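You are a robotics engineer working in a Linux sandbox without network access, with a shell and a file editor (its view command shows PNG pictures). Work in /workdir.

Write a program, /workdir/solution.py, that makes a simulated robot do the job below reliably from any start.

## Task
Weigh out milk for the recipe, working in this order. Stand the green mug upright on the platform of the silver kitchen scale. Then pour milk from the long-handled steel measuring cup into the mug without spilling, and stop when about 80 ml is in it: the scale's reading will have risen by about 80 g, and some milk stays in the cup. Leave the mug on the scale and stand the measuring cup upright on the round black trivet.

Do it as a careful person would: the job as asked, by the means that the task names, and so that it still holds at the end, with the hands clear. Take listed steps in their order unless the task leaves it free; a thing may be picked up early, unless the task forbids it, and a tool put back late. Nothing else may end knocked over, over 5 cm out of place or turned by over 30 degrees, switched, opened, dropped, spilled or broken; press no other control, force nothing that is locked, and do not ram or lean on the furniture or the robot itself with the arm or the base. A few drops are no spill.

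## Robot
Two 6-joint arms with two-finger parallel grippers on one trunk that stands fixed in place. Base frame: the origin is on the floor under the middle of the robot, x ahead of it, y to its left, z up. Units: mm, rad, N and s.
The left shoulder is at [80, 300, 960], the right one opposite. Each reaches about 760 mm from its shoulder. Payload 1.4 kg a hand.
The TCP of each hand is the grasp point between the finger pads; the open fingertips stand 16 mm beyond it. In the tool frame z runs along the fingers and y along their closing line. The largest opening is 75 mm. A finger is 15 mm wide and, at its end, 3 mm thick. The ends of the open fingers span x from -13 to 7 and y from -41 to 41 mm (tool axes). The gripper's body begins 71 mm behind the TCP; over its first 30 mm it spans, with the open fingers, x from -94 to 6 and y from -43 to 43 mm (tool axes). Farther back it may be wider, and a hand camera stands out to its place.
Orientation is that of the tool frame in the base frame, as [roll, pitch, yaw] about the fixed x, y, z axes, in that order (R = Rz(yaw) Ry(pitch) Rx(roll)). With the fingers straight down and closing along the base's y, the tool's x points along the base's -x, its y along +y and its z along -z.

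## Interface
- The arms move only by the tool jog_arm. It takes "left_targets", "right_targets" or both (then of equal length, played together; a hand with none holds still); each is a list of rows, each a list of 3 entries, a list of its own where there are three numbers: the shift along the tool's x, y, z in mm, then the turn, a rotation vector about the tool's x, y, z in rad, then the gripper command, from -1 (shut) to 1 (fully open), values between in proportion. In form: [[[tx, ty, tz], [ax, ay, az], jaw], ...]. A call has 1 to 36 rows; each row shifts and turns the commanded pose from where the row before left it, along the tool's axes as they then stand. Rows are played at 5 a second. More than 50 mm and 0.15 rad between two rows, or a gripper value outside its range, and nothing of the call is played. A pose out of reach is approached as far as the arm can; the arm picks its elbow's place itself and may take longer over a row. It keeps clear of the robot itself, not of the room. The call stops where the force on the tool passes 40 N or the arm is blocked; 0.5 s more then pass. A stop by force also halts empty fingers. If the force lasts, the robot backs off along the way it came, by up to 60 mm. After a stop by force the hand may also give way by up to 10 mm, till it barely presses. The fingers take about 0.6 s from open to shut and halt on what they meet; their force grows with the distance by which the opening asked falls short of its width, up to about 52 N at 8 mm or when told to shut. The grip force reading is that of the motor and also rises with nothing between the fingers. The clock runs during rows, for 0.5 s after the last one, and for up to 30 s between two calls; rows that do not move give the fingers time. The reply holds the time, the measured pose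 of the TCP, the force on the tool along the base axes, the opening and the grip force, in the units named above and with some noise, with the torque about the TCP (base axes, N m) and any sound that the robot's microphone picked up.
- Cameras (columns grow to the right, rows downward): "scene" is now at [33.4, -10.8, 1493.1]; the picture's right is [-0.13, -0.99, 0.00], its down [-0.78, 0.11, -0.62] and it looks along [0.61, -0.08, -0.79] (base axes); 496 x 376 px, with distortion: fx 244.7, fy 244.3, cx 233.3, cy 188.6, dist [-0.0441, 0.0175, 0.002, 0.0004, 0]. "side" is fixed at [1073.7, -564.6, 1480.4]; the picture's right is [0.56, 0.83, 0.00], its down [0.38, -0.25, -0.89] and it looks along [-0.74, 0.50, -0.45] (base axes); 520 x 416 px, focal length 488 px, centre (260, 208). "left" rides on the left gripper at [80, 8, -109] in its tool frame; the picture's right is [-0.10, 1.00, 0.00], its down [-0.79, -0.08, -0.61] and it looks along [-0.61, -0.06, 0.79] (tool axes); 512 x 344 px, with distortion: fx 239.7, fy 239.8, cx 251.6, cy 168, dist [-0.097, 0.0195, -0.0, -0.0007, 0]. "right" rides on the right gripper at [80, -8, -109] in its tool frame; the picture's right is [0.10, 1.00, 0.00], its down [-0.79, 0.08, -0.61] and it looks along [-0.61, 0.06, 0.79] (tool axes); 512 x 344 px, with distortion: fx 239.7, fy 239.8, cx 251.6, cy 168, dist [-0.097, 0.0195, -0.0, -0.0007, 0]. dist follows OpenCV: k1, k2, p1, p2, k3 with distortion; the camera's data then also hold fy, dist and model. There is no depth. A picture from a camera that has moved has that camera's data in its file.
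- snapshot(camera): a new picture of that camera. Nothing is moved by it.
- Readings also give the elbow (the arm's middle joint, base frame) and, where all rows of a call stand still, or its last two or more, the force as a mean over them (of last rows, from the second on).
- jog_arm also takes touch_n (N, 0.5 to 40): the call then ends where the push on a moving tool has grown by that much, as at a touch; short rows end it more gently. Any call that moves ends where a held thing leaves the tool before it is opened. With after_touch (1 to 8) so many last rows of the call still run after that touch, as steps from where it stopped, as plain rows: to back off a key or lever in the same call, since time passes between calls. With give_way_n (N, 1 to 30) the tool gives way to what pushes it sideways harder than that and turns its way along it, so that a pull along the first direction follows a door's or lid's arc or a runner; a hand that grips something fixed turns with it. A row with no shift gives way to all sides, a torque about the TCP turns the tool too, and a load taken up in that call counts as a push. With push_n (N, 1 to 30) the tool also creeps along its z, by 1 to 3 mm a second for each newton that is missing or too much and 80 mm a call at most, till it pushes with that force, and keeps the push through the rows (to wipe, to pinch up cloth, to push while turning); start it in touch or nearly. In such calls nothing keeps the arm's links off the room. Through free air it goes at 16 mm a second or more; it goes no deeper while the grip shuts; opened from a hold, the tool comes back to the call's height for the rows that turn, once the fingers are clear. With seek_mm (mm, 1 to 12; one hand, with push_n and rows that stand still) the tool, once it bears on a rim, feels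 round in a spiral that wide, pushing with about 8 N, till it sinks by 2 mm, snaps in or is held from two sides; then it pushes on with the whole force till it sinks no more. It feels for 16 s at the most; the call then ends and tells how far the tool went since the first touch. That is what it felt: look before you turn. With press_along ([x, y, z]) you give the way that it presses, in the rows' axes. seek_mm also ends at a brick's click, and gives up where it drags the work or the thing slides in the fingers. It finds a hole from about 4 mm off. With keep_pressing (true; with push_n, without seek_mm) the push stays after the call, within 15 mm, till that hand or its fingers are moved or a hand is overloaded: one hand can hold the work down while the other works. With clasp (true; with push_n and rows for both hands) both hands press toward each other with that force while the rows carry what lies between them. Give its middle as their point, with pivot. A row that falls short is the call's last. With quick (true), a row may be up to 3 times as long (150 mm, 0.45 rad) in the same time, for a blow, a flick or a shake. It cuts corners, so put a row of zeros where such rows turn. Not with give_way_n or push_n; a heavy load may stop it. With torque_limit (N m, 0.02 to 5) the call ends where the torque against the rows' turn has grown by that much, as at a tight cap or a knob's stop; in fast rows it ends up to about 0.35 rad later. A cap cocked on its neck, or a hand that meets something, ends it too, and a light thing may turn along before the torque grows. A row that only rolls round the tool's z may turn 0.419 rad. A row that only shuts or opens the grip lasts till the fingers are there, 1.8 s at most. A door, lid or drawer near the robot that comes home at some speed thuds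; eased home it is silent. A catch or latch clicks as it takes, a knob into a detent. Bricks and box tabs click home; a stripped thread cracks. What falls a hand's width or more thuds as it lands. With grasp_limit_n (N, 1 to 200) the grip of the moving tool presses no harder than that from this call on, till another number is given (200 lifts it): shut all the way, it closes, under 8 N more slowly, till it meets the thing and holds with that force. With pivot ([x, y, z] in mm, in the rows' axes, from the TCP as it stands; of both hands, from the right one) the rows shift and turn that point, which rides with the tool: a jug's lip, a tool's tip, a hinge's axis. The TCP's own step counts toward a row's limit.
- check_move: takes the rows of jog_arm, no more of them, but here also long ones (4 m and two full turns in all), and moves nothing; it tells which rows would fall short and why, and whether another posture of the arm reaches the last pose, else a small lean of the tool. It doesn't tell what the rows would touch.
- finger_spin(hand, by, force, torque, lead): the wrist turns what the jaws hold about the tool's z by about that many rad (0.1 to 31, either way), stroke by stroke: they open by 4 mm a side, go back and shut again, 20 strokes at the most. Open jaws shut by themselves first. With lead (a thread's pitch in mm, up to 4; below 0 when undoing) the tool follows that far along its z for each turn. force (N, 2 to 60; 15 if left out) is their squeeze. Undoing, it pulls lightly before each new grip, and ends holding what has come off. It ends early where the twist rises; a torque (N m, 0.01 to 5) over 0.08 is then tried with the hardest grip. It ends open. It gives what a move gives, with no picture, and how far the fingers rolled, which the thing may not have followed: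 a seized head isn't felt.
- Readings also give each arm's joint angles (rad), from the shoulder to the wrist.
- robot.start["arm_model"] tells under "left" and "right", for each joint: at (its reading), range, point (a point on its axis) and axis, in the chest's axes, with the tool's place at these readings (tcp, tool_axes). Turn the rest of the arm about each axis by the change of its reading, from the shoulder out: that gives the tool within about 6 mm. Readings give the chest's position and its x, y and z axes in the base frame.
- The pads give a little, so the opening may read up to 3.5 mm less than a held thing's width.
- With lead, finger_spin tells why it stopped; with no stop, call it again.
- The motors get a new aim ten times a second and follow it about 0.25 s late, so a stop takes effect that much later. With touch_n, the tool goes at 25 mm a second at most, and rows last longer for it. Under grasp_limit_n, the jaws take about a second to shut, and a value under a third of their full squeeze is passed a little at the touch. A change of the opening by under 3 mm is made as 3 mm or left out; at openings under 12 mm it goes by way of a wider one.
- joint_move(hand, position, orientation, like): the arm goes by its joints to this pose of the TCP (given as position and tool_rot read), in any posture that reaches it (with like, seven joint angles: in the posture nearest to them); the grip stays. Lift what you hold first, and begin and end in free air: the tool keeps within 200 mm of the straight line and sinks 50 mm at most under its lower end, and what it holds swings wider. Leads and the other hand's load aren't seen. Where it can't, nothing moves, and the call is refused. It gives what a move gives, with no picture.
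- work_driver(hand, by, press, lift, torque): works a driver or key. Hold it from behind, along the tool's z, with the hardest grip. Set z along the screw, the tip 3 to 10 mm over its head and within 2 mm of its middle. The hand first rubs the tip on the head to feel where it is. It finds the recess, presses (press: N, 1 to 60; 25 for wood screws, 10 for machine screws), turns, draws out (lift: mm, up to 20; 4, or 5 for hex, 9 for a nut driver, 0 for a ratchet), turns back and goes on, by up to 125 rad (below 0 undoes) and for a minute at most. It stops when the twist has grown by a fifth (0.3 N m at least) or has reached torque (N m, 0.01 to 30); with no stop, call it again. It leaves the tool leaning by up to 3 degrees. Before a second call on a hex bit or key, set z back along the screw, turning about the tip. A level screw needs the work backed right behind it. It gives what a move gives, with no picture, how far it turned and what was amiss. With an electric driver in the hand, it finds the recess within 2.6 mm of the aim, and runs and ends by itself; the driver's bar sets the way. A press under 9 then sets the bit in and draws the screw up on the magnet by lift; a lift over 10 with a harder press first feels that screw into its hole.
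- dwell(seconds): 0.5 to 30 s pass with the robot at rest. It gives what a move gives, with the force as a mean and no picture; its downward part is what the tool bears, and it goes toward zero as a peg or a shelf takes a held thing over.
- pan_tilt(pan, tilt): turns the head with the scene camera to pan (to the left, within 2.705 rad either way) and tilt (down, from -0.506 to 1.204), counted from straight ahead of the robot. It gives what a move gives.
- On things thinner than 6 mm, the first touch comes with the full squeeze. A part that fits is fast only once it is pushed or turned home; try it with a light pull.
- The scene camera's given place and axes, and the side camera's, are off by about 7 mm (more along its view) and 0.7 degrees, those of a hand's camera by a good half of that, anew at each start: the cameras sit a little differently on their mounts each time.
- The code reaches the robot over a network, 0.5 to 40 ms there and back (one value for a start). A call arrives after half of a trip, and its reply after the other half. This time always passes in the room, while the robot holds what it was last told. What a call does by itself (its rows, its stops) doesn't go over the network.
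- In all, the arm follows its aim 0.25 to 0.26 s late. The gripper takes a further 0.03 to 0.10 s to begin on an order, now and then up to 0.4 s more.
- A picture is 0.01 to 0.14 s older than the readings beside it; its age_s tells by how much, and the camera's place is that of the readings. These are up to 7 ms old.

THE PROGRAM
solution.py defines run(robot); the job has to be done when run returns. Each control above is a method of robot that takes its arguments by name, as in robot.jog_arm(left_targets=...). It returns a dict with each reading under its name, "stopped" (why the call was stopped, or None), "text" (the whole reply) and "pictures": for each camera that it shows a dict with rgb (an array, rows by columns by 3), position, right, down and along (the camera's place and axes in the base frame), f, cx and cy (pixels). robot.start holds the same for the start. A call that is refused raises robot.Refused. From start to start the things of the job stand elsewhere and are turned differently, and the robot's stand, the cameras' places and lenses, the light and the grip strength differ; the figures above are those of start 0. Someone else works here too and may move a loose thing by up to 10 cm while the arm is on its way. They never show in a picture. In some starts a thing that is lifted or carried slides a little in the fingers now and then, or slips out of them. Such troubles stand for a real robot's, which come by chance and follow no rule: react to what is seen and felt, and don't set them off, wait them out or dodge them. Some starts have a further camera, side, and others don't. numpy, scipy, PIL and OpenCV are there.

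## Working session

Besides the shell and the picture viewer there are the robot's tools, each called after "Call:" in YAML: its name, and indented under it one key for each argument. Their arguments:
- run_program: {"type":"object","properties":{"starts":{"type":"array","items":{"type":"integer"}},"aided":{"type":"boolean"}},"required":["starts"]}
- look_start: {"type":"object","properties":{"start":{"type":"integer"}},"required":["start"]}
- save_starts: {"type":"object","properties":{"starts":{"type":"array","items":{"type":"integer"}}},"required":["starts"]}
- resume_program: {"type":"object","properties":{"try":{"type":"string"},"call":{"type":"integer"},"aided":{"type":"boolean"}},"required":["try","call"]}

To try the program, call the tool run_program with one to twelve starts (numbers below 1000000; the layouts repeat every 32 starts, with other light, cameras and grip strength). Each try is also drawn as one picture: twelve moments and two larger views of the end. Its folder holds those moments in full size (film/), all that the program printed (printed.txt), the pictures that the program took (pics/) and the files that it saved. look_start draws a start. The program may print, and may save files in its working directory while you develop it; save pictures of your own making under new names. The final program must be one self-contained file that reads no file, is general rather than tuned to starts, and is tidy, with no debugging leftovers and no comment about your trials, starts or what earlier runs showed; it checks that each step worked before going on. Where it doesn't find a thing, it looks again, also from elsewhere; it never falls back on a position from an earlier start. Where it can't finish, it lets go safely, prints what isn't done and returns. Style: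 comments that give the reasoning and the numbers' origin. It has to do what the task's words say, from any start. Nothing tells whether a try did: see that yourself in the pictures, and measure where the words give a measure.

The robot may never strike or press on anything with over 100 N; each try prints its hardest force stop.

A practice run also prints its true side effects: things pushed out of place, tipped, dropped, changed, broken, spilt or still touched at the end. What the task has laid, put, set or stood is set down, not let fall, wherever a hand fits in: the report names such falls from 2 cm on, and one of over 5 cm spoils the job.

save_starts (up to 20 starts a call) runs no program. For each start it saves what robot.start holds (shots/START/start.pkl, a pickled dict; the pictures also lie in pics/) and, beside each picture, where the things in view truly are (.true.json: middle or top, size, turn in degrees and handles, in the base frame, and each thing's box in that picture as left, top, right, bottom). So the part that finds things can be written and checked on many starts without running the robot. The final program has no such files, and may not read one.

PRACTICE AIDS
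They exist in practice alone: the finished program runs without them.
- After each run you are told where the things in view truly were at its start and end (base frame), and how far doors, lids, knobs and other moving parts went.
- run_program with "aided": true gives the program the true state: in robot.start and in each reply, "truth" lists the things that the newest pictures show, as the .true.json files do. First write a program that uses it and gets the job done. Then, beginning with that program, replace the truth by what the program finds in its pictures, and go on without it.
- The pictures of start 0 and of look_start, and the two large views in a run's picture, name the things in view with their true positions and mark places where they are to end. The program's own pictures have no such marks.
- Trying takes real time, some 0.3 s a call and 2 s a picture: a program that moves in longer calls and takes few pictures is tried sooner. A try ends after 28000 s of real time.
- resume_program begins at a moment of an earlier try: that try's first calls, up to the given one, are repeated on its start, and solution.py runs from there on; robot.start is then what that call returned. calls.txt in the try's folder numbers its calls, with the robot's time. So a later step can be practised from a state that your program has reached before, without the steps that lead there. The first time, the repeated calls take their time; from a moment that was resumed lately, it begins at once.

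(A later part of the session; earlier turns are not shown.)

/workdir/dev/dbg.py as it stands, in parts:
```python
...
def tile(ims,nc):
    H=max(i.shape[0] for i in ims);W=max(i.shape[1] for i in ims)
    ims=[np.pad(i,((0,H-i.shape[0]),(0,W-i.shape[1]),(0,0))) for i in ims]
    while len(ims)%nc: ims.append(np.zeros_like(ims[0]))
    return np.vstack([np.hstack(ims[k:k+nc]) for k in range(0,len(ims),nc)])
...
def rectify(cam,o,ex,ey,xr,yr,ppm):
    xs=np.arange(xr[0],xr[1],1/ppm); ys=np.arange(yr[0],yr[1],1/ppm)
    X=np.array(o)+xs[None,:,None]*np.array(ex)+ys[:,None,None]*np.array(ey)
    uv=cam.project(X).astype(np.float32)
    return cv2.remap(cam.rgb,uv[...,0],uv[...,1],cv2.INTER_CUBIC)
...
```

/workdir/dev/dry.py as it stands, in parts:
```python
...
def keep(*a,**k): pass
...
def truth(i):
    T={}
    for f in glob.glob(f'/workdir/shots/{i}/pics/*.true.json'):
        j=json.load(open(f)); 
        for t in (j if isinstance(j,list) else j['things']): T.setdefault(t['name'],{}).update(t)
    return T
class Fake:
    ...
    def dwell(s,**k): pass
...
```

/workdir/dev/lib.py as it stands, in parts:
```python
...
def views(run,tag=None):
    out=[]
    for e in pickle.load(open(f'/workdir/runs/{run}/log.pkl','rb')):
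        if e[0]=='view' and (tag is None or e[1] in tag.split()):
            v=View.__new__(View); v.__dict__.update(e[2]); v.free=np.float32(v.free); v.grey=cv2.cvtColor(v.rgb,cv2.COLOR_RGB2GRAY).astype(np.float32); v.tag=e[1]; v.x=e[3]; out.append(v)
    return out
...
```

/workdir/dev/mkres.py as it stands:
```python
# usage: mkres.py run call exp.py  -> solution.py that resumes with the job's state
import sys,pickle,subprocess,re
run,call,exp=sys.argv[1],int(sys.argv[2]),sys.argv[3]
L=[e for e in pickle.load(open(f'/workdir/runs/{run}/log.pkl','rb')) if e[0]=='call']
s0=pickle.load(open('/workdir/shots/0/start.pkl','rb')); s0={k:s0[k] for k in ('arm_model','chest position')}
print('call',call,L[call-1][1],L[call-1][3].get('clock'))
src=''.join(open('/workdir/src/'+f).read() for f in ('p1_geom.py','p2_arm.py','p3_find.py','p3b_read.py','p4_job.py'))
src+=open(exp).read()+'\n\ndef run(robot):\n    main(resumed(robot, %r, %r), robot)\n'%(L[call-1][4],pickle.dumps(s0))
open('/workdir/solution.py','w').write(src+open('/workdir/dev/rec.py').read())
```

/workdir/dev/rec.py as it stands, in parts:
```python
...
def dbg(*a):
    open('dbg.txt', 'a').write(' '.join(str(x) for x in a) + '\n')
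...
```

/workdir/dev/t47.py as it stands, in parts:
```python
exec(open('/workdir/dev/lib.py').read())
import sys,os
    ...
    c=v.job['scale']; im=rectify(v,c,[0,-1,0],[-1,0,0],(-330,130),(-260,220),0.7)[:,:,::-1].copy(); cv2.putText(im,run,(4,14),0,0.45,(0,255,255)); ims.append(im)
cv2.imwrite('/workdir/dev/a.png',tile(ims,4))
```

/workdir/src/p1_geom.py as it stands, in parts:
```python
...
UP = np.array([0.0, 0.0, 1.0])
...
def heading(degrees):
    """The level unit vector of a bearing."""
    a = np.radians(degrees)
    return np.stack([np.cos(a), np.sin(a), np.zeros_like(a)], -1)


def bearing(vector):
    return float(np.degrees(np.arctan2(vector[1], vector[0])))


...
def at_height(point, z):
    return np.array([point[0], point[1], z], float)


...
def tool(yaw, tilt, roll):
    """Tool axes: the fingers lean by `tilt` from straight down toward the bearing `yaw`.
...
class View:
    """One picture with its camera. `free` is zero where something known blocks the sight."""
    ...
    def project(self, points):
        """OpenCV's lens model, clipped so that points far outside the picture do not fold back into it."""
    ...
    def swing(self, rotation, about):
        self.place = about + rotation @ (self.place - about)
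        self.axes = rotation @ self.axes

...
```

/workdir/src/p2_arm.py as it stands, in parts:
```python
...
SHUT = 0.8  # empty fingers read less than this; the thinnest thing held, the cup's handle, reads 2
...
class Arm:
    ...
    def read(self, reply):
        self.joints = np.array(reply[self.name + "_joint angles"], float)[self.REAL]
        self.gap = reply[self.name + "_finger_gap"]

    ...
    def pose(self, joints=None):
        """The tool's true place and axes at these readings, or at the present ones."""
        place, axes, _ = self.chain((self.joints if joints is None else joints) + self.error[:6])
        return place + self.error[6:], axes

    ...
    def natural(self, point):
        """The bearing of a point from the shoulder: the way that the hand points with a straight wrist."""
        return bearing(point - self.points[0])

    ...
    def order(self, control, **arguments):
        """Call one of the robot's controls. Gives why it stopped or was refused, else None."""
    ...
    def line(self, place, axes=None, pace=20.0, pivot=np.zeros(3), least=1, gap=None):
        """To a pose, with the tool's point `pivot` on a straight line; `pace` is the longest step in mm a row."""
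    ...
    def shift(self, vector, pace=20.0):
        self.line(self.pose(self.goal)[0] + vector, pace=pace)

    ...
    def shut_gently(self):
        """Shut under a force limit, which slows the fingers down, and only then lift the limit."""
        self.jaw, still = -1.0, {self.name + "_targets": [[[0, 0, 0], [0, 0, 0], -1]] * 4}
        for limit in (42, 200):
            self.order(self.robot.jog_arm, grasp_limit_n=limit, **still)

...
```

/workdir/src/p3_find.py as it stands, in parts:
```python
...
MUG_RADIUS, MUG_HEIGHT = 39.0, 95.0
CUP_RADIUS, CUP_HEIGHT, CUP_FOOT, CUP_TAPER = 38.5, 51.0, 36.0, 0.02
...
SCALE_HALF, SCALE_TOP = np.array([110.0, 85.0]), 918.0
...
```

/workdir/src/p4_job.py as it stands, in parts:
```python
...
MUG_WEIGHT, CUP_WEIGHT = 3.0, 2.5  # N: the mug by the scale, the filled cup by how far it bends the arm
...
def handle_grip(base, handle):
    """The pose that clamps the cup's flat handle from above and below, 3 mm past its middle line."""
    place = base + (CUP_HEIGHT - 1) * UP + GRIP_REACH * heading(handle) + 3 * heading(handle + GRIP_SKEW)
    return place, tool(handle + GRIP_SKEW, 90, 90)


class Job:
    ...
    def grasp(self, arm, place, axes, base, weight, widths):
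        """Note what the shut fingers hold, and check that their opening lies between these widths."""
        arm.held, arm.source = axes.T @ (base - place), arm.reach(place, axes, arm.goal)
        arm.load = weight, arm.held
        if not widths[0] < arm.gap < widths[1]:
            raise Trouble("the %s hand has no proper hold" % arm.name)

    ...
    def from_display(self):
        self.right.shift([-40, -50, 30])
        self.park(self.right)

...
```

```bash
cd /workdir && cat > dev/e80.py <<'EOF'


def main(job, robot):
    arm = job.left
    place, axes = handle_grip(job.cup, job.cup_handle)
    def cup(tag):
        v = View(robot.snapshot(camera='scene')['pictures']['scene']); c = truth(robot).get('cup', {})
        keep('x', v, angle=tag); dbg(tag, c.get('centre'), c.get('tilt'), c.get('yaw'), c.get('foot_top_z'), arm.pose()[0] - place)
        keep('y', View(robot.snapshot(camera='left')['pictures']['left']), angle=tag)
    cup('before')
    arm.jaw, still = -1.0, {"left_targets": [[[0, 0, 0], [0, 0, 0], -1]] * 4}
    for limit in (42, 200):
        arm.order(robot.jog_arm, grasp_limit_n=limit, **still); cup('shut %d' % limit)
    job.grasp(arm, place, axes, job.cup, CUP_WEIGHT, (SHUT, 6))
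    arm.line(place + 25 * UP, axes, pace=5); cup('lift')
    arm.line(at_height(place, SCALE_TOP + MUG_HEIGHT + CUP_HEIGHT + 50) - 60 * heading(arm.natural(place)), pace=10); cup('up')
    arm.shift([0, -100, 0], pace=10); cup('away')
EOF
python3 dev/mkres.py 042_start113 56 dev/e80.py
```

```text
call 56 jog_arm 99.0
```

Call:
resume_program:
  try: "042_start113"
  call: 56
  aided: true

```text
start 113: the program ran to its end; ended at 114 s after 17 calls; force stops 0; side effects: cup is still touched; something was spilt; picture: runs/043_start113/film.png
truly, at the start (base frame, mm): mug middle [396.0, -221.0, 947.0], turned 112.0 degrees; kitchen scale pan top [588.0, -50.0, 918.0], turned -90.0 degrees; measuring cup middle [659.0, 73.0, 926.0], turned -90.0 degrees; trivet top [431.0, 182.0, 918.0], turned -84.0 degrees; trivet middle [431.0, 182.0, 909.0], turned -84.0 degrees; crumb tub middle [722.0, 375.0, 926.0], turned -73.0 degrees
truly, at the end (base frame, mm): mug middle [567.0, -52.0, 965.0], turned 154.0 degrees; kitchen scale pan top [588.0, -50.0, 918.0], turned -90.0 degrees; measuring cup middle [606.0, 2.0, 1102.0], turned -93.0 degrees; trivet top [431.0, 182.0, 918.0], turned -84.0 degrees; kitchen scale tare button middle [484.0, -105.0, 919.0], slid to -0.0 (shut 0.0, open 2.0); kitchen scale middle [570.0, -50.0, 909.0], turned -90.0 degrees; top right drawer unit drawer middle [559.0, -200.0, 781.0], slid to 0.0 (shut 0.0, open 475.0); trivet middle [431.0, 182.0, 909.0], turned -84.0 degrees; second right drawer unit drawer middle [559.0, -200.0, 637.0], slid to 0.0 (shut 0.0, open 475.0); herb jar lid middle [834.0, 243.0, 1028.0], turned 11.0 degrees; lid middle [970.0, -40.0, 1054.0], turned -80.0 degrees; jar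 of pasta sauce middle [970.0, -40.0, 979.0], turned -80.0 degrees; herb jar middle [834.0, 243.0, 967.0], turned 11.0 degrees; breadcrumb canister lid middle [1000.0, 70.0, 1019.0], turned -100.0 degrees; breadcrumb canister middle [1000.0, 70.0, 960.0], turned -100.0 degrees
truly, parts that move: kitchen scale tare button slides from 0 (shut) to 2 (open) mm: -0 at the start, -0 to -0 on the way, -0 at the end; top right drawer unit drawer slides from 0 (shut) to 475 (open) mm: 0 at the start, 0 to 0 on the way, 0 at the end; second right drawer unit drawer slides from 0 (shut) to 475 (open) mm: 0 at the start, 0 to 0 on the way, 0 at the end
```

```bash
cd /workdir && cat runs/043_start113/dbg.txt; cat > dev/t73.py <<'EOF'
exec(open('/workdir/dev/lib.py').read())
import sys
run=sys.argv[1]; nc=int(sys.argv[2]) if len(sys.argv)>2 else 6
ims=[]
for v in views(run,'x'):
    im=rectify(v,[659,117+(float(sys.argv[3]) if len(sys.argv)>3 else 0),900],[0,-1,0],[-1,0,0],(-190,100),(-190,90),0.9)[:,:,::-1].copy(); cv2.putText(im,str(v.x['angle']),(4,14),0,0.45,(0,255,255)); ims.append(im)
a=tile(ims,nc)
ims=[]
for v in views(run,'y'):
    im=cv2.resize(v.rgb[:261,:261,::-1],None,fx=1,fy=1); cv2.putText(im,str(v.x['angle']),(4,14),0,0.45,(0,255,255)); ims.append(im)
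if ims: a=np.vstack([a,tile(ims,nc)])
cv2.imwrite('/workdir/dev/a.png',a)
EOF
python3 dev/t73.py 043_start113
```

```text
before [659.0, 73.0, 926.0] 0 -90.0 [900.0, 952.0] [ 0.1 -0.3  2.5]
shut 42 [658.0, 74.0, 930.0] 5 -91.0 [899.0, 961.0] [ 0.1 -0.2  2.2]
shut 200 [658.0, 74.0, 930.0] 5 -91.0 [899.0, 961.0] [ 0.1 -0.2  2.2]
lift [662.0, 75.0, 956.0] 0 -91.0 [930.0, 982.0] [ 1.6  0.1 28.9]
up [610.0, 102.0, 1095.0] 0 -93.0 [1068.0, 1121.0] [-54.1  24.3 163.9]
away [606.0, 2.0, 1102.0] 1 -93.0 [1075.0, 1129.0] [-57.1 -75.9 172.8]
```

View /workdir/dev/a.png

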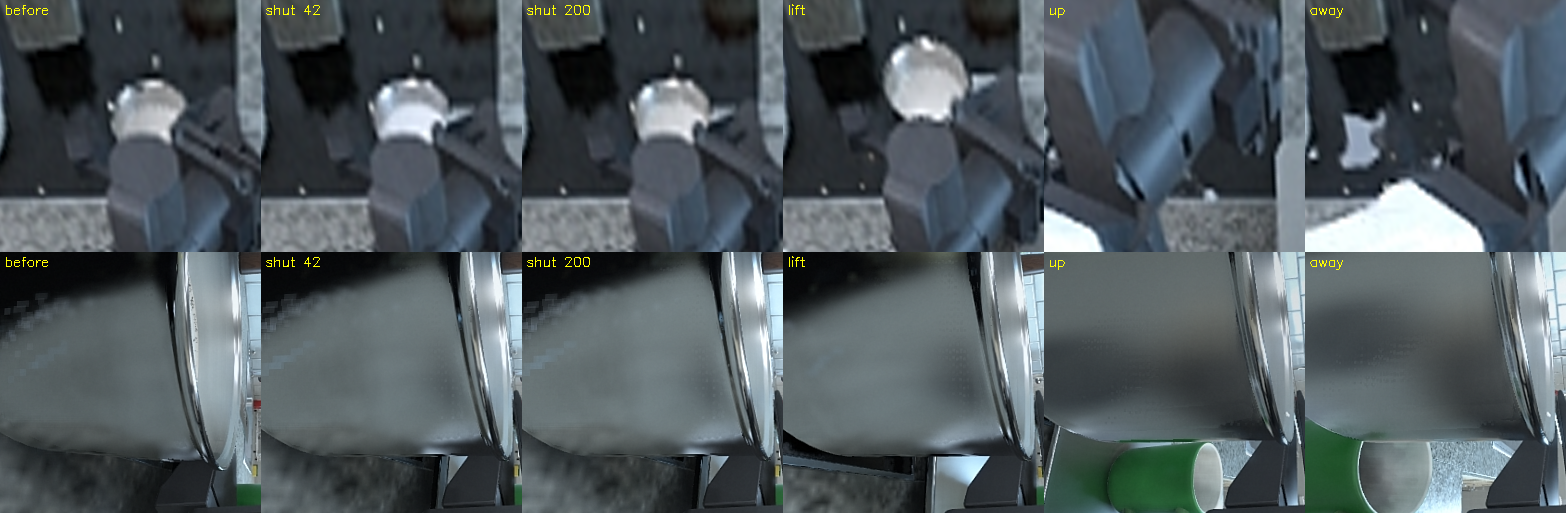

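```bash
cd /workdir && ls runs/042_start113/pics | head -6; ls shots/17 shots/17/pics 2>/dev/null | head; cat > dev/e81.py <<'EOF'


def main(job, robot):
    arm = job.left
    place, axes = handle_grip(job.cup, job.cup_handle)
    def cup(tag):
        v = View(robot.snapshot(camera='scene')['pictures']['scene']); c = truth(robot).get('cup', {})
        keep('x', v, angle=tag); dbg(tag, c.get('centre'), c.get('tilt'), c.get('yaw'), c.get('foot_top_z'), arm.pose()[0] - place)
        keep('z', View(robot.snapshot(camera='right')['pictures']['right']), angle=tag)
    job.from_display()
    job.right.swing(np.array([520, -110, 1130.0]), tool(60, 35, 0))
    cup('before')
    arm.shut_gently(); cup('shut')
    job.grasp(arm, place, axes, job.cup, CUP_WEIGHT, (SHUT, 6))
    arm.line(place + 25 * UP, axes, pace=5); cup('lift')
    robot.dwell(seconds=3.0); cup('dwell')
    end = at_height(place, SCALE_TOP + MUG_HEIGHT + CUP_HEIGHT + 50) - 60 * heading(arm.natural(place))
    arm.line(end, pace=10); cup('up')
    robot.dwell(seconds=3.0); cup('dwell')
    arm.shift([0, -60, 0], pace=10); cup('away')
    arm.shift([0, -40, 0], pace=10); cup('away')
EOF
python3 dev/mkres.py 042_start113 56 dev/e81.py
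```

```text
000_left.json
000_left.png
000_right.json
000_right.png
000_scene.json
000_scene.png
shots/17:
pics
start.pkl

shots/17/pics:
000_left.json
000_left.png
000_left.true.json
000_right.json
000_right.png
call 56 jog_arm 99.0
```

```bash
cd /workdir && python3 - <<'EOF'
s=open('dev/e81.py').read()
s=s.replace("np.array([520, -110, 1130.0]), tool(60, 35, 0)","np.array([680, -150, 1090.0]), tool(45, 62, -90)").replace("    arm.shift([0, -60, 0], pace=10); cup('away')\n    arm.shift([0, -40, 0], pace=10); cup('away')\n","    arm.shift([-120, 0, 0], pace=10); cup('away')\n")
open('dev/e81.py','w').write(s)
s=open('dev/t73.py').read()
s=s.replace("cv2.imwrite","""ims=[]
for v in views(run,'z'):
    p=np.int32(v.project(np.array([659,150,980.]))); R=np.pad(v.rgb,((100,100),(100,100),(0,0)))[p[1]:p[1]+200,p[0]:p[0]+200,::-1]
    im=cv2.resize(np.rot90(R,-1).copy(),(261,261),interpolation=cv2.INTER_CUBIC); cv2.putText(im,str(v.x['angle']),(4,14),0,0.45,(0,255,255)); ims.append(im)
if ims: a=np.vstack([a,tile(ims,nc)])
cv2.imwrite""")
open('dev/t73.py','w').write(s)
EOF
python3 dev/mkres.py 042_start113 56 dev/e81.py
```

```text
call 56 jog_arm 99.0
```

Call:
resume_program:
  try: "042_start113"
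  call: 56
  aided: true

```text
start 113: the program ran to its end; ended at 136 s after 24 calls; force stops 0; side effects: cup is still touched; picture: runs/044_start113/film.png
truly, at the start (base frame, mm): mug middle [396.0, -221.0, 947.0], turned 112.0 degrees; kitchen scale pan top [588.0, -50.0, 918.0], turned -90.0 degrees; measuring cup middle [659.0, 73.0, 926.0], turned -90.0 degrees; trivet top [431.0, 182.0, 918.0], turned -84.0 degrees; trivet middle [431.0, 182.0, 909.0], turned -84.0 degrees; crumb tub middle [722.0, 375.0, 926.0], turned -73.0 degrees
truly, at the end (base frame, mm): mug middle [567.0, -52.0, 965.0], turned 154.0 degrees; kitchen scale pan top [588.0, -50.0, 918.0], turned -90.0 degrees; measuring cup middle [479.0, 102.0, 1100.0], turned -83.0 degrees; kitchen scale middle [570.0, -50.0, 909.0], turned -90.0 degrees; trivet middle [431.0, 182.0, 909.0], turned -84.0 degrees; kitchen scale tare button middle [484.0, -105.0, 919.0], slid to -0.0 (shut 0.0, open 2.0); lid middle [970.0, -40.0, 1054.0], turned -80.0 degrees; top right drawer unit drawer middle [559.0, -200.0, 781.0], slid to 0.0 (shut 0.0, open 475.0); jar of pasta sauce middle [970.0, -40.0, 979.0], turned -80.0 degrees; breadcrumb canister lid middle [1000.0, 70.0, 1019.0], turned -100.0 degrees; herb jar lid middle [834.0, 243.0, 1028.0], turned 11.0 degrees; breadcrumb canister middle [1000.0, 70.0, 960.0], turned -100.0 degrees; herb jar middle [834.0, 243.0, 967.0], turned 11.0 degrees; crumb tub middle [722.0, 375.0, 926.0], turned -73.0 degrees
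truly, parts that move: kitchen scale tare button slides from 0 (shut) to 2 (open) mm: -0 at the start, -0 to -0 on the way, -0 at the end; top right drawer unit drawer slides from 0 (shut) to 475 (open) mm: 0 at the start, 0 to 0 on the way, 0 at the end
```

```bash
cd /workdir && cat runs/044_start113/dbg.txt; python3 dev/t73.py 044_start113 7
```

```text
before [659.0, 73.0, 926.0] 0 -90.0 [900.0, 952.0] [ 0.1 -0.3  2.5]
shut [658.0, 73.0, 929.0] 4 -90.0 [899.0, 960.0] [ 0.3 -0.3  1.3]
lift [660.0, 74.0, 955.0] 0 -90.0 [929.0, 981.0] [ 1.8  1.2 28.9]
dwell [661.0, 74.0, 956.0] 0 -90.0 [929.0, 982.0] [ 1.8  1.2 28.9]
up [603.0, 102.0, 1096.0] 1 -88.0 [1069.0, 1122.0] [-54.9  23.8 166.5]
dwell [603.0, 102.0, 1096.0] 1 -88.0 [1069.0, 1122.0] [-54.9  23.8 166.5]
away [479.0, 102.0, 1100.0] 1 -83.0 [1073.0, 1127.0] [-175.    23.   168.3]
```

View /workdir/dev/a.png

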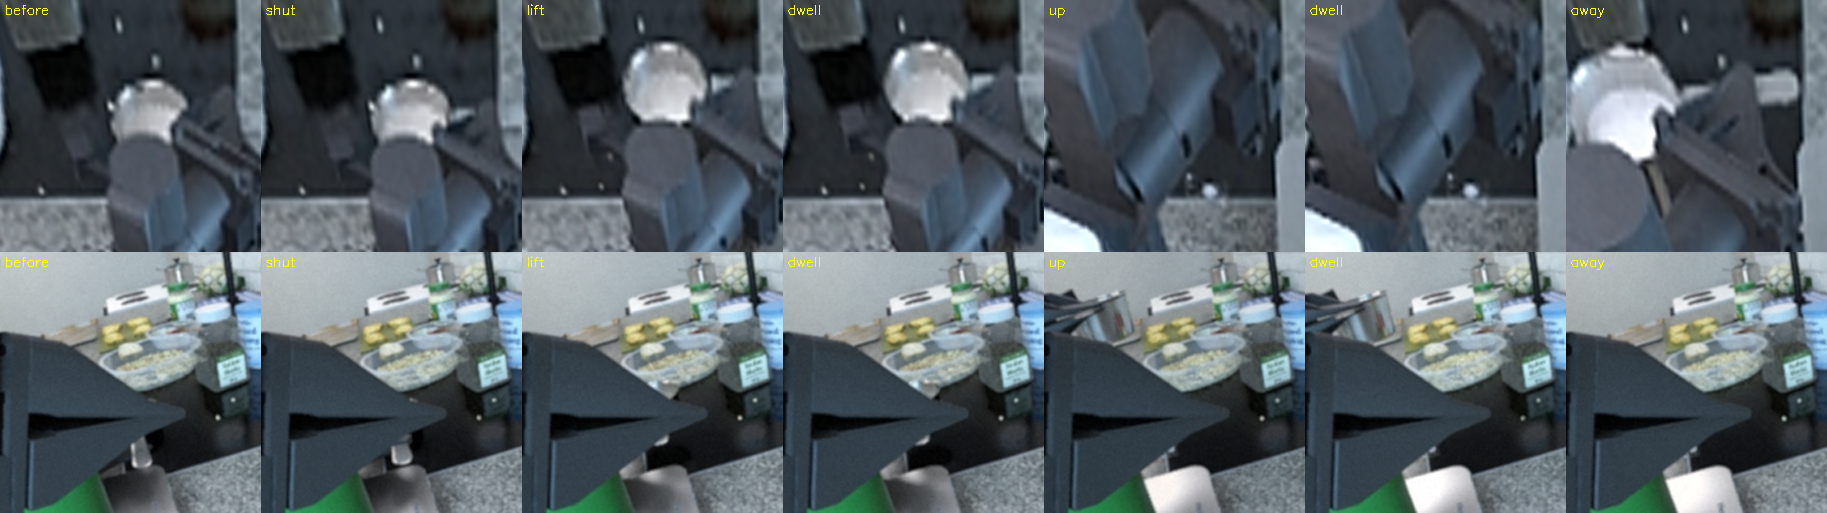

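```bash
cd /workdir && python3 - <<'EOF'
import pickle,numpy as np
np.set_printoptions(precision=1,suppress=True,linewidth=220)
for run in ('042_start113','041_start104','042_start117'):
    L=[e for e in pickle.load(open(f'runs/{run}/log.pkl','rb')) if e[0]=='call']
    k=[i for i,e in enumerate(L) if e[2].get('grasp_limit_n')==42][0]
    print(run)
    for i in (k+2,k+3):
        e=L[i]; T=e[2]['left_targets']; print(' dt %.1f rows %d'%(e[3]['clock']-L[i-1][3]['clock'],len(T)), np.degrees(np.array(e[3]['left_joint angles'])-L[i-1][3]['left_joint angles']), 'q',np.degrees(e[3]['left_joint angles']))
        if run!='041_start104':
          print(np.array([t[0] for t in T]).T); print(np.degrees([t[1] for t in T]).T)
EOF
```

```text
042_start113
 dt 2.1 rows 8 [ 0.  -1.1  0.  -0.5 -1.7  0.4 -3.4] q [ 24.   49.8   0.   91.2 -48.   79.7 -92. ]
[[-0.4 -0.2 -0.   0.   0.1  0.1  0.1  0.9]
 [34.2 18.5  3.7  4.3  4.3  3.6  2.4  0.8]
 [-0.1 -0.9 -0.1 -0.1 -0.1 -0.  -0.  -0.2]]
[[-4.7 -2.1 -0.4 -0.5 -0.5 -0.4 -0.3 -0.1]
 [ 0.1  0.   0.   0.   0.   0.   0.   0.3]
 [ 2.5  0.7  0.7  0.8  0.8  0.7  0.4  0.2]]
 dt 5.3 rows 24 [  0.  -26.2   0.    8.7  17.9   0.1  -0.7] q [ 24.   23.6   0.   99.9 -30.1  79.8 -92.7]
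[[ -1.3  -0.   -0.1  -0.1  -0.1  -0.1  -0.1  -0.2  -0.2  -0.2  -0.2  -0.2  -0.2  -0.2  -0.2  -0.2  -0.2  -0.1  -0.1  -0.1  -0.1  -0.1  -0.   -0. ]
 [-12.4   1.8   2.9   4.    5.    6.    6.8   7.6   8.2   8.6   8.9   9.1   9.1   9.    8.6   8.2   7.5   6.9   6.    5.1   4.    2.9   1.8   0.6]
 [ -3.5  -0.8  -1.3  -1.7  -2.2  -2.6  -2.9  -3.3  -3.4  -3.7  -3.8  -3.9  -3.9  -3.8  -3.7  -3.5  -3.3  -2.9  -2.6  -2.2  -1.7  -1.3  -0.8  -0.3]]
[[ 2.   0.   0.   0.   0.   0.   0.   0.   0.   0.   0.   0.   0.   0.   0.   0.   0.   0.   0.   0.   0.   0.   0.   0. ]
 [-0.1 -0.  -0.  -0.  -0.  -0.  -0.  -0.  -0.  -0.  -0.  -0.  -0.  -0.  -0.  -0.  -0.  -0.  -0.  -0.  -0.  -0.  -0.  -0. ]
 [-0.4 -0.  -0.  -0.  -0.  -0.  -0.  -0.  -0.  -0.  -0.  -0.  -0.  -0.  -0.  -0.  -0.  -0.  -0.  -0.  -0.  -0.  -0.  -0. ]]
041_start104
 dt 2.1 rows 8 [ 0.1 -1.2  0.  -0.3 -1.1  0.3 -3.2] q [ 25.   46.6   0.   97.4 -56.2  80.3 -92.5]
 dt 5.4 rows 24 [  0.4 -27.3   0.    8.1  18.6   0.5   0.2] q [ 25.4  19.3   0.  105.5 -37.6  80.8 -92.3]
042_start117
 dt 2.2 rows 8 [ 0.  -1.4  0.  -0.3 -1.4 -0.2 -3.7] q [ 25.1  47.    0.   96.  -54.1  80.6 -91.2]
[[-2.3 -0.3 -0.1 -0.   0.   0.1  0.1  0. ]
 [40.6 12.6  3.6  4.3  4.3  3.6  2.4  0.9]
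 [ 3.4 -0.1 -0.  -0.   0.   0.   0.1  0. ]]
[[-5.6 -1.2 -0.4 -0.5 -0.5 -0.4 -0.3 -0.1]
 [-0.5 -0.   0.   0.   0.   0.   0.   0. ]
 [ 2.5  0.6  0.7  0.8  0.8  0.7  0.4  0.2]]
 dt 5.3 rows 24 [  0.1 -26.8   0.    8.1  19.1   0.4   0.3] q [ 25.2  20.2   0.  104.1 -35.   81.  -90.9]
[[-0.1 -0.7 -0.1 -0.1 -0.2 -0.2 -0.2 -0.3 -0.3 -0.3  0.8 -0.3 -0.3 -0.3 -0.3 -0.3 -0.3 -0.2 -0.2 -0.2 -0.1 -0.1 -0.1 -0. ]
 [-3.3 -5.1  3.   4.1  5.2  6.1  7.   7.8  8.4  8.8  9.   9.3  9.3  9.1  8.8  8.4  7.7  7.   6.2  5.2  4.1  3.   1.8  0.6]
 [-0.2 -3.3 -1.1 -1.5 -1.9 -2.3 -2.6 -2.8 -3.1 -3.2 -3.7 -3.4 -3.4 -3.4 -3.2 -3.1 -2.9 -2.6 -2.3 -1.9 -1.5 -1.1 -0.7 -0.2]]
[[ 0.8  0.9  0.   0.   0.   0.   0.   0.   0.   0.   0.   0.   0.   0.   0.   0.  -0.   0.   0.   0.   0.   0.   0.   0. ]
 [-0.  -0.  -0.  -0.  -0.  -0.  -0.  -0.  -0.  -0.   0.4 -0.  -0.  -0.  -0.  -0.   0.  -0.  -0.  -0.  -0.  -0.  -0.  -0. ]
 [-0.7 -0.2 -0.  -0.  -0.  -0.  -0.  -0.  -0.  -0.  -0.  -0.  -0.  -0.  -0.  -0.  -0.  -0.  -0.  -0.  -0.  -0.  -0.  -0. ]]
```

```bash
cd /workdir && cat > dev/e82.py <<'EOF'


def main(job, robot):
    arm = job.left
    place, axes = handle_grip(job.cup, job.cup_handle)
    def cup(tag, show=False):
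        v = View(robot.snapshot(camera='scene')['pictures']['scene']); c = truth(robot).get('cup', {})
        keep('x', v, angle=tag) if show else None
        P, A = arm.pose()
        dbg(tag, np.array(c.get('centre', P)) - P, c.get('tilt'), c.get('yaw', 0) - bearing(A[:, 2]) // 0.1 * 0.1, arm.gap)
        keep('y', View(robot.snapshot(camera='left')['pictures']['left']), angle=tag)
    arm.shut_gently(); cup('shut', True)
    job.grasp(arm, place, axes, job.cup, CUP_WEIGHT, (SHUT, 6))
    arm.line(place + 25 * UP, axes, pace=5); cup('lift', True)
    end = at_height(place, SCALE_TOP + MUG_HEIGHT + CUP_HEIGHT + 50) - 60 * heading(arm.natural(place))
    for k in range(4):
        arm.line(end, pace=10); cup('up')
        robot.dwell(seconds=4.0); cup('dwell')
        arm.line(place + 25 * UP, pace=10); cup('down', True)
EOF
python3 dev/mkres.py 042_start113 56 dev/e82.py; cat > dev/t74.py <<'EOF'
exec(open('/workdir/dev/lib.py').read())
import sys
rows=[]
for run in sys.argv[1:]:
    ims=[]
    for v in views(run,'x'):
        im=rectify(v,[659,117,900],[0,-1,0],[-1,0,0],(-200,100),(-170,90),0.8)[:,:,::-1].copy(); cv2.putText(im,str(v.x['angle']),(4,14),0,0.45,(0,255,255)); ims.append(im)
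    rows.append(np.hstack(ims))
    ims=[]
    for v in views(run,'y'):
        im=v.rgb[:230,160:265,::-1].copy(); cv2.putText(im,str(v.x['angle']),(4,14),0,0.45,(0,255,255)); ims.append(im)
    if ims: rows.append(np.hstack(ims))
W=max(r.shape[1] for r in rows)
cv2.imwrite('/workdir/dev/a.png',np.vstack([np.pad(r,((0,0),(0,W-r.shape[1]),(0,0))) for r in rows]))
EOF
```

```text
call 56 jog_arm 99.0
```

Call:
resume_program:
  try: "042_start113"
  call: 56
  aided: true

```text
start 113: the program ran to its end; ended at 166 s after 43 calls; force stops 0; side effects: cup is still touched; picture: runs/045_start113/film.png
truly, at the start (base frame, mm): mug middle [396.0, -221.0, 947.0], turned 112.0 degrees; kitchen scale pan top [588.0, -50.0, 918.0], turned -90.0 degrees; measuring cup middle [659.0, 73.0, 926.0], turned -90.0 degrees; trivet top [431.0, 182.0, 918.0], turned -84.0 degrees; trivet middle [431.0, 182.0, 909.0], turned -84.0 degrees; crumb tub middle [722.0, 375.0, 926.0], turned -73.0 degrees
truly, at the end (base frame, mm): mug middle [567.0, -52.0, 965.0], turned 154.0 degrees; kitchen scale pan top [588.0, -50.0, 918.0], turned -90.0 degrees; measuring cup middle [655.0, 76.0, 961.0], turned -88.0 degrees; trivet top [431.0, 182.0, 918.0], turned -84.0 degrees; kitchen scale tare button middle [484.0, -105.0, 919.0], slid to -0.0 (shut 0.0, open 2.0); kitchen scale middle [570.0, -50.0, 909.0], turned -90.0 degrees; top right drawer unit drawer middle [559.0, -200.0, 781.0], slid to 0.0 (shut 0.0, open 475.0); herb jar middle [834.0, 243.0, 967.0], turned 11.0 degrees; herb jar lid middle [834.0, 243.0, 1028.0], turned 11.0 degrees; trivet middle [431.0, 182.0, 909.0], turned -84.0 degrees; jar of pasta sauce middle [970.0, -40.0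, 979.0], turned -80.0 degrees; lid middle [970.0, -40.0, 1054.0], turned -80.0 degrees; breadcrumb canister middle [1000.0, 70.0, 960.0], turned -100.0 degrees; breadcrumb canister lid middle [1000.0, 70.0, 1019.0], turned -100.0 degrees; crumb tub middle [722.0, 375.0, 926.0], turned -73.0 degrees; topping canister lid middle [927.0, 279.0, 1011.0], turned -70.0 degrees
truly, parts that move: kitchen scale tare button slides from 0 (shut) to 2 (open) mm: -0 at the start, -0 to -0 on the way, -0 at the end; top right drawer unit drawer slides from 0 (shut) to 475 (open) mm: 0 at the start, 0 to 0 on the way, 0 at the end; second right drawer unit drawer slides from 0 (shut) to 475 (open) mm: 0 at the start, 0 to 0 on the way, 0 at the end
```

```bash
cd /workdir && python3 dev/mkres.py 042_start117 51 dev/e82.py
```

```text
call 51 jog_arm 97.0
```

Call:
resume_program:
  try: "042_start117"
  call: 51
  aided: true

```text
start 117: the program ran to its end; ended at 164 s after 43 calls; force stops 0; side effects: cup is still touched; picture: runs/046_start117/film.png
truly, at the start (base frame, mm): mug middle [504.0, -340.0, 947.0], turned 100.0 degrees; kitchen scale pan top [588.0, -50.0, 918.0], turned -90.0 degrees; measuring cup middle [659.0, 73.0, 926.0], turned -90.0 degrees; trivet top [468.0, 218.0, 918.0], turned 90.0 degrees; trivet middle [468.0, 218.0, 909.0], turned 90.0 degrees; crumb tub middle [722.0, 375.0, 926.0], turned -73.0 degrees; kitchen scale tare button middle [484.0, -105.0, 919.0], slid to -0.0 (shut 0.0, open 2.0)
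truly, at the end (base frame, mm): mug middle [571.0, -48.0, 965.0], turned 148.0 degrees; kitchen scale pan top [588.0, -50.0, 918.0], turned -90.0 degrees; measuring cup middle [659.0, 70.0, 961.0], turned -91.0 degrees; trivet top [468.0, 218.0, 918.0], turned 90.0 degrees; kitchen scale tare button middle [484.0, -105.0, 919.0], slid to -0.0 (shut 0.0, open 2.0); kitchen scale middle [570.0, -50.0, 909.0], turned -90.0 degrees; top right drawer unit drawer middle [559.0, -200.0, 781.0], slid to 0.0 (shut 0.0, open 475.0); trivet middle [468.0, 218.0, 909.0], turned 90.0 degrees; herb jar middle [834.0, 243.0, 967.0], turned 11.0 degrees; herb jar lid middle [834.0, 243.0, 1028.0], turned 11.0 degrees; jar of pasta sauce middle [970.0, -40.0, 979.0], turned -80.0 degrees; lid middle [970.0, -40.0, 1054.0], turned -80.0 degrees; breadcrumb canister middle [1000.0, 70.0, 960.0], turned -100.0 degrees; breadcrumb canister lid middle [1000.0, 70.0, 1019.0], turned -100.0 degrees; crumb tub middle [722.0, 375.0, 926.0], turned -73.0 degrees; topping canister lid middle [927.0, 279.0, 1011.0], turned -70.0 degrees
truly, parts that move: kitchen scale tare button slides from 0 (shut) to 2 (open) mm: -0 at the start, -0 to -0 on the way, -0 at the end; top right drawer unit drawer slides from 0 (shut) to 475 (open) mm: 0 at the start, 0 to 0 on the way, 0 at the end; second right drawer unit drawer slides from 0 (shut) to 475 (open) mm: 0 at the start, 0 to 0 on the way, 0 at the end
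```

```bash
cd /workdir && paste runs/045_start113/dbg.txt runs/046_start117/dbg.txt | sed 's/\(\.[0-9]\)[0-9]*/\1/g'; python3 dev/t74.py 045_start113 046_start117
```

```text
shut [ -7.4  25.5 -22.2] 5 -55.8 2.3	shut [  0.7  33.9 -21.2] 4 -55.9 2.2
lift [ -4.9  25.8 -22.3] 0 -56.1 2.3	lift [  1.8  33.8 -23.5] 0 -56.6 2.2
up [ -3.1  25.9 -19.9] 0 -56.1 2.3	up [  0.4  32.3 -21.9] 0 -56.0 2.2
dwell [ -3.1  25.9 -19.9] 0 -56.1 2.3	dwell [  0.4  32.3 -21.9] 0 -56.0 2.2
down [ -5.1  25.6 -22.8] 1 -56.5 2.3	down [  1.8  33.2 -22.8] 1 -56.8 2.2
up [ -3.4  26.5 -18.9] 0 -55.8 2.3	up [ -1.1  30.  -22.3] 1 -56.9 2.2
dwell [ -3.4  26.5 -18.9] 0 -55.8 2.3	dwell [ -1.1  30.  -22.3] 1 -56.9 2.2
down [ -7.4  24.7 -22. ] 1 -57.3 2.3	down [  2.   33.2 -22.4] 1 -56.1 2.2
up [ -5.2  26.4 -20.3] 0 -56.8 2.3	up [ -0.6  30.5 -21.4] 0 -56.8 2.2
dwell [ -5.2  26.4 -20.3] 0 -56.8 2.3	dwell [ -0.6  30.5 -22.4] 0 -56.8 2.2
down [ -7.9  25.6 -22.7] 1 -57.3 2.3	down [  0.6  31.3 -22.8] 1 -56.1 2.2
up [ -5.1  27.  -20.6] 0 -56.6 2.3	up [  0.4  31.8 -22.7] 0 -56.6 2.2
dwell [ -5.1  27.  -20.6] 0 -56.6 2.3	dwell [ -0.6  31.8 -21.7] 0 -56.6 2.2
down [-10.   26.7 -22.8] 1 -53.3 2.3	down [  1.5  31.5 -20.9] 1 -56.0 2.2
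```

View /workdir/dev/a.png

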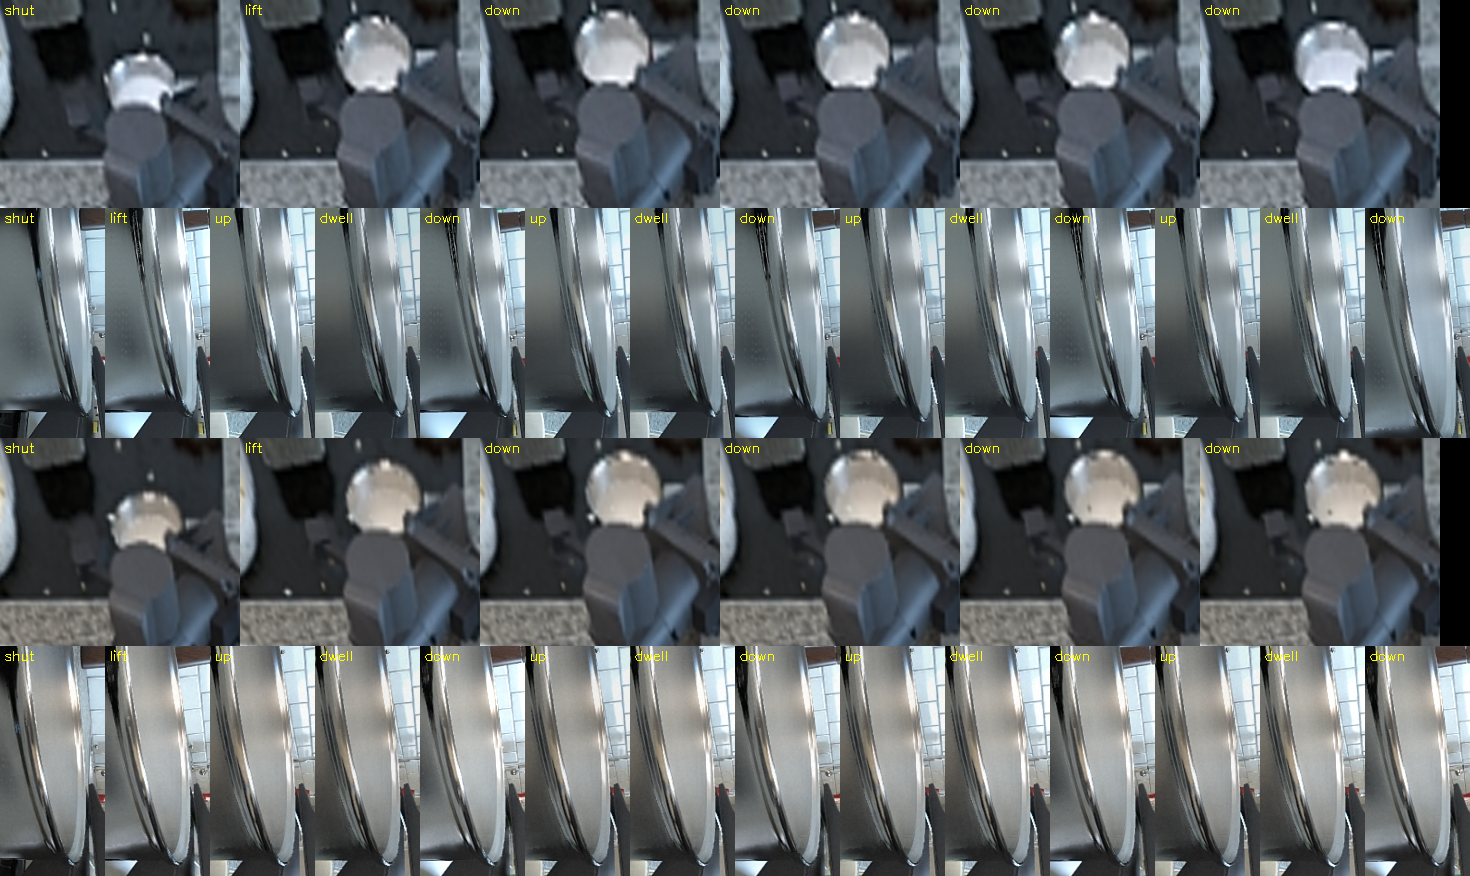

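```bash
cd /workdir && python3 - <<'EOF'
exec(open('/workdir/dev/lib.py').read())
vs=views('043_start113','y')
ims=[]
for v in vs[1:]:
    im=cv2.resize(v.rgb[:230,140:290,::-1],None,fx=2,fy=2,interpolation=cv2.INTER_CUBIC); cv2.putText(im,str(v.x['angle']),(4,14),0,0.45,(0,255,255)); ims.append(im)
cv2.imwrite('dev/a.png',tile(ims,5))
EOF
for r in 041 042; do for d in runs/${r}_*; do echo "$d $(grep -h '^held\|^gap' $d/dbg.txt | tr '\n' ' ') $(grep -h '^spot' $d/dbg.txt | head -1)"; done; done | cut -c6-200
```

```text
041_start100 gap 8.6 held 8.4 [ 1.5 -0.2  2.1] 1 0.96 held 8.0 [ 4.8  1.2 -0.5] 4 0.93  spot [-7.3 -6.8  1.9] 0.93 
041_start101 gap 7.6 held 7.6 [ 2.7 -2.4 -1.4] 2 0.83 held 7.6 [ 1.   2.2 -1.9] 1 0.83  spot [ -7.9 -14.8 -10.3] 0.76 
041_start102 gap 10.0 held 8.4 [ 9.3 -7.1  1.3] 4 0.83 held 8.4 [-2.   0.3 -3. ] 1 0.79  spot [ 0.5 -7.9  2.4] 0.89 
041_start103 gap 9.2 held 9.2 [4.1 2.5 2.5] 2 0.89 held 9.2 [-0.4  0.9  0.5] 2 0.89  spot [ -5.5 -10.1   1.1] 0.90 
041_start104 gap 8.7 held 8.6 [ 0.7 -1.3  1.6] 1 0.88 held 7.8 [ 6.1  3.8 -1.2] 6 0.87  spot [-10.6   9.3  -1.7] 0.86 
041_start105 gap 9.7 held 9.5 [2.3 0.9 4.4] 2 0.80 held 9.5 [ 0.3  0.  -1.1] 2 0.82  spot [ -5.1 -10.2  -1.3] 0.90 
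041_start106 gap 11.2 held 11.2 [4.8 1.  3.1] 3 0.84 held 11.2 [-0.1  1.5  0.2] 3 0.84  spot [ -3.1 -10.2   0.5] 0.91 
041_start107 gap 9.9 held 9.9 [ 4.4 -0.4  1.9] 2 0.87 held 9.9 [0.7 1.  1.1] 3 0.87  spot [ -2.7 -10.7   4. ] 0.88 
041_start96 gap 7.3 held 7.3 [ 5.2 -1.8  2.3] 2 0.91 held 7.3 [ 0.4  0.  -0.5] 2 0.93  spot [-8.2 -6.1 -1.9] 0.87 
041_start97 gap 11.2 held 11.1 [6.5 6.  3.8] 3 0.87 held 9.2 [ 9.2  5.5 -0.6] 9 0.92  spot [ 0.3 -9.8 -1.3] 0.89 
041_start98 gap 7.9 held 7.9 [ 1.7 -0.5  0.9] 4 0.70 held 7.7 [ 0.7  0.7 -1.7] 2 0.83  spot [-4.6 -5.3 -1.3] 0.86 
041_start99 gap 10.5 held 7.6 [16.4  0.4 -0.5] 6 0.79 held 7.6 [ 0.3  0.5 -3.1] 2 0.74  spot [ 2.9 -8.2  1.4] 0.84 
042_start108 gap 9.0 held 7.2 [14.3 -2.3  0.3] 7 0.84 held 7.2 [ 0.2 -0.4 -0.1] 7 0.86  spot [-5.8 -6.   3.1] 0.90 
042_start109 gap 8.6 held 8.3 [ 3.5 -1.8  0.3] 2 0.84 held 8.3 [0.5 0.5 0.3] 1 0.82  spot [-1.2 -7.4  0.1] 0.89 
042_start110 gap 11.2 held 7.2 [ 19.  -11.6   2.3] 11 0.90 held 3.2 [ -4.3  -3.2 -19.7] 5 0.86 gap 11.5 held 9.7 [14.8  4.1  1.8] 7 0.85 held 7.2 [11.1  6.9  1.7] 13 0.84  spot [-10.2  -1.2   3.7
042_start111 gap 9.2 held 9.2 [ 3.  -1.4  1.9] 3 0.84 held 9.0 [ 0.1  1.1 -0.1] 3 0.84  spot [-4.6 -9.9 -1. ] 0.88 
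042_start112 gap 10.5 held 7.3 [17.2 -0.5  2.3] 8 0.94 held 7.3 [ 0.2  0.4 -0.6] 8 0.92  spot [  0.1 -11.6   1.1] 0.83 
042_start113 gap 8.4 held 8.2 [ 2.6 -1.6  1.8] 1 0.83 held 8.2 [-0.2  0.4  0.6] 2 0.85  spot [ 2.2 -8.3 -1.1] 0.86 
042_start114 gap 7.4 held 7.4 [ 6.4  0.3 -0.6] 2 0.90 gap 10.1 held 7.7 [12.5 -0.6  4.6] 7 0.93 held 7.7 [ 0.2 -0.4  0.3] 8 0.94  spot [-3.1 -3.9  0.4] 0.87 
042_start115 gap 9.9 held 9.1 [ 5.9 -3.4  3. ] 3 0.72 held 9.0 [1.  1.1 0.8] 5 0.74  spot [ 1.1 -9.1  0.9] 0.91 
042_start116 gap 8.6 held 8.4 [4.4 2.8 1.4] 2 0.87 held 8.4 [ 0.2  0.3 -0.4] 2 0.88  spot [ -1.9 -12.3  -0.9] 0.88 
042_start117 gap 8.8 held 8.5 [ 2.  -1.9 -0.3] 2 0.88 held 8.5 [-1.1 -0.2  0.3] 2 0.85  spot [-1.1 -9.4 -1.1] 0.87 
042_start118 gap 8.4 held 8.4 [ 3.5 -1.7 -0.2] 3 0.90 held 8.1 [0.7 0.  1.9] 4 0.88  spot [-1.8 -9.9  0.8] 0.89 
042_start119 gap 8.1 held 7.9 [ 1.7 -3.8  2. ] 2 0.90 held 7.9 [-1.1 -0.4 -1.1] 2 0.90  spot [ -4.6 -12.    7.6] 0.89 
```

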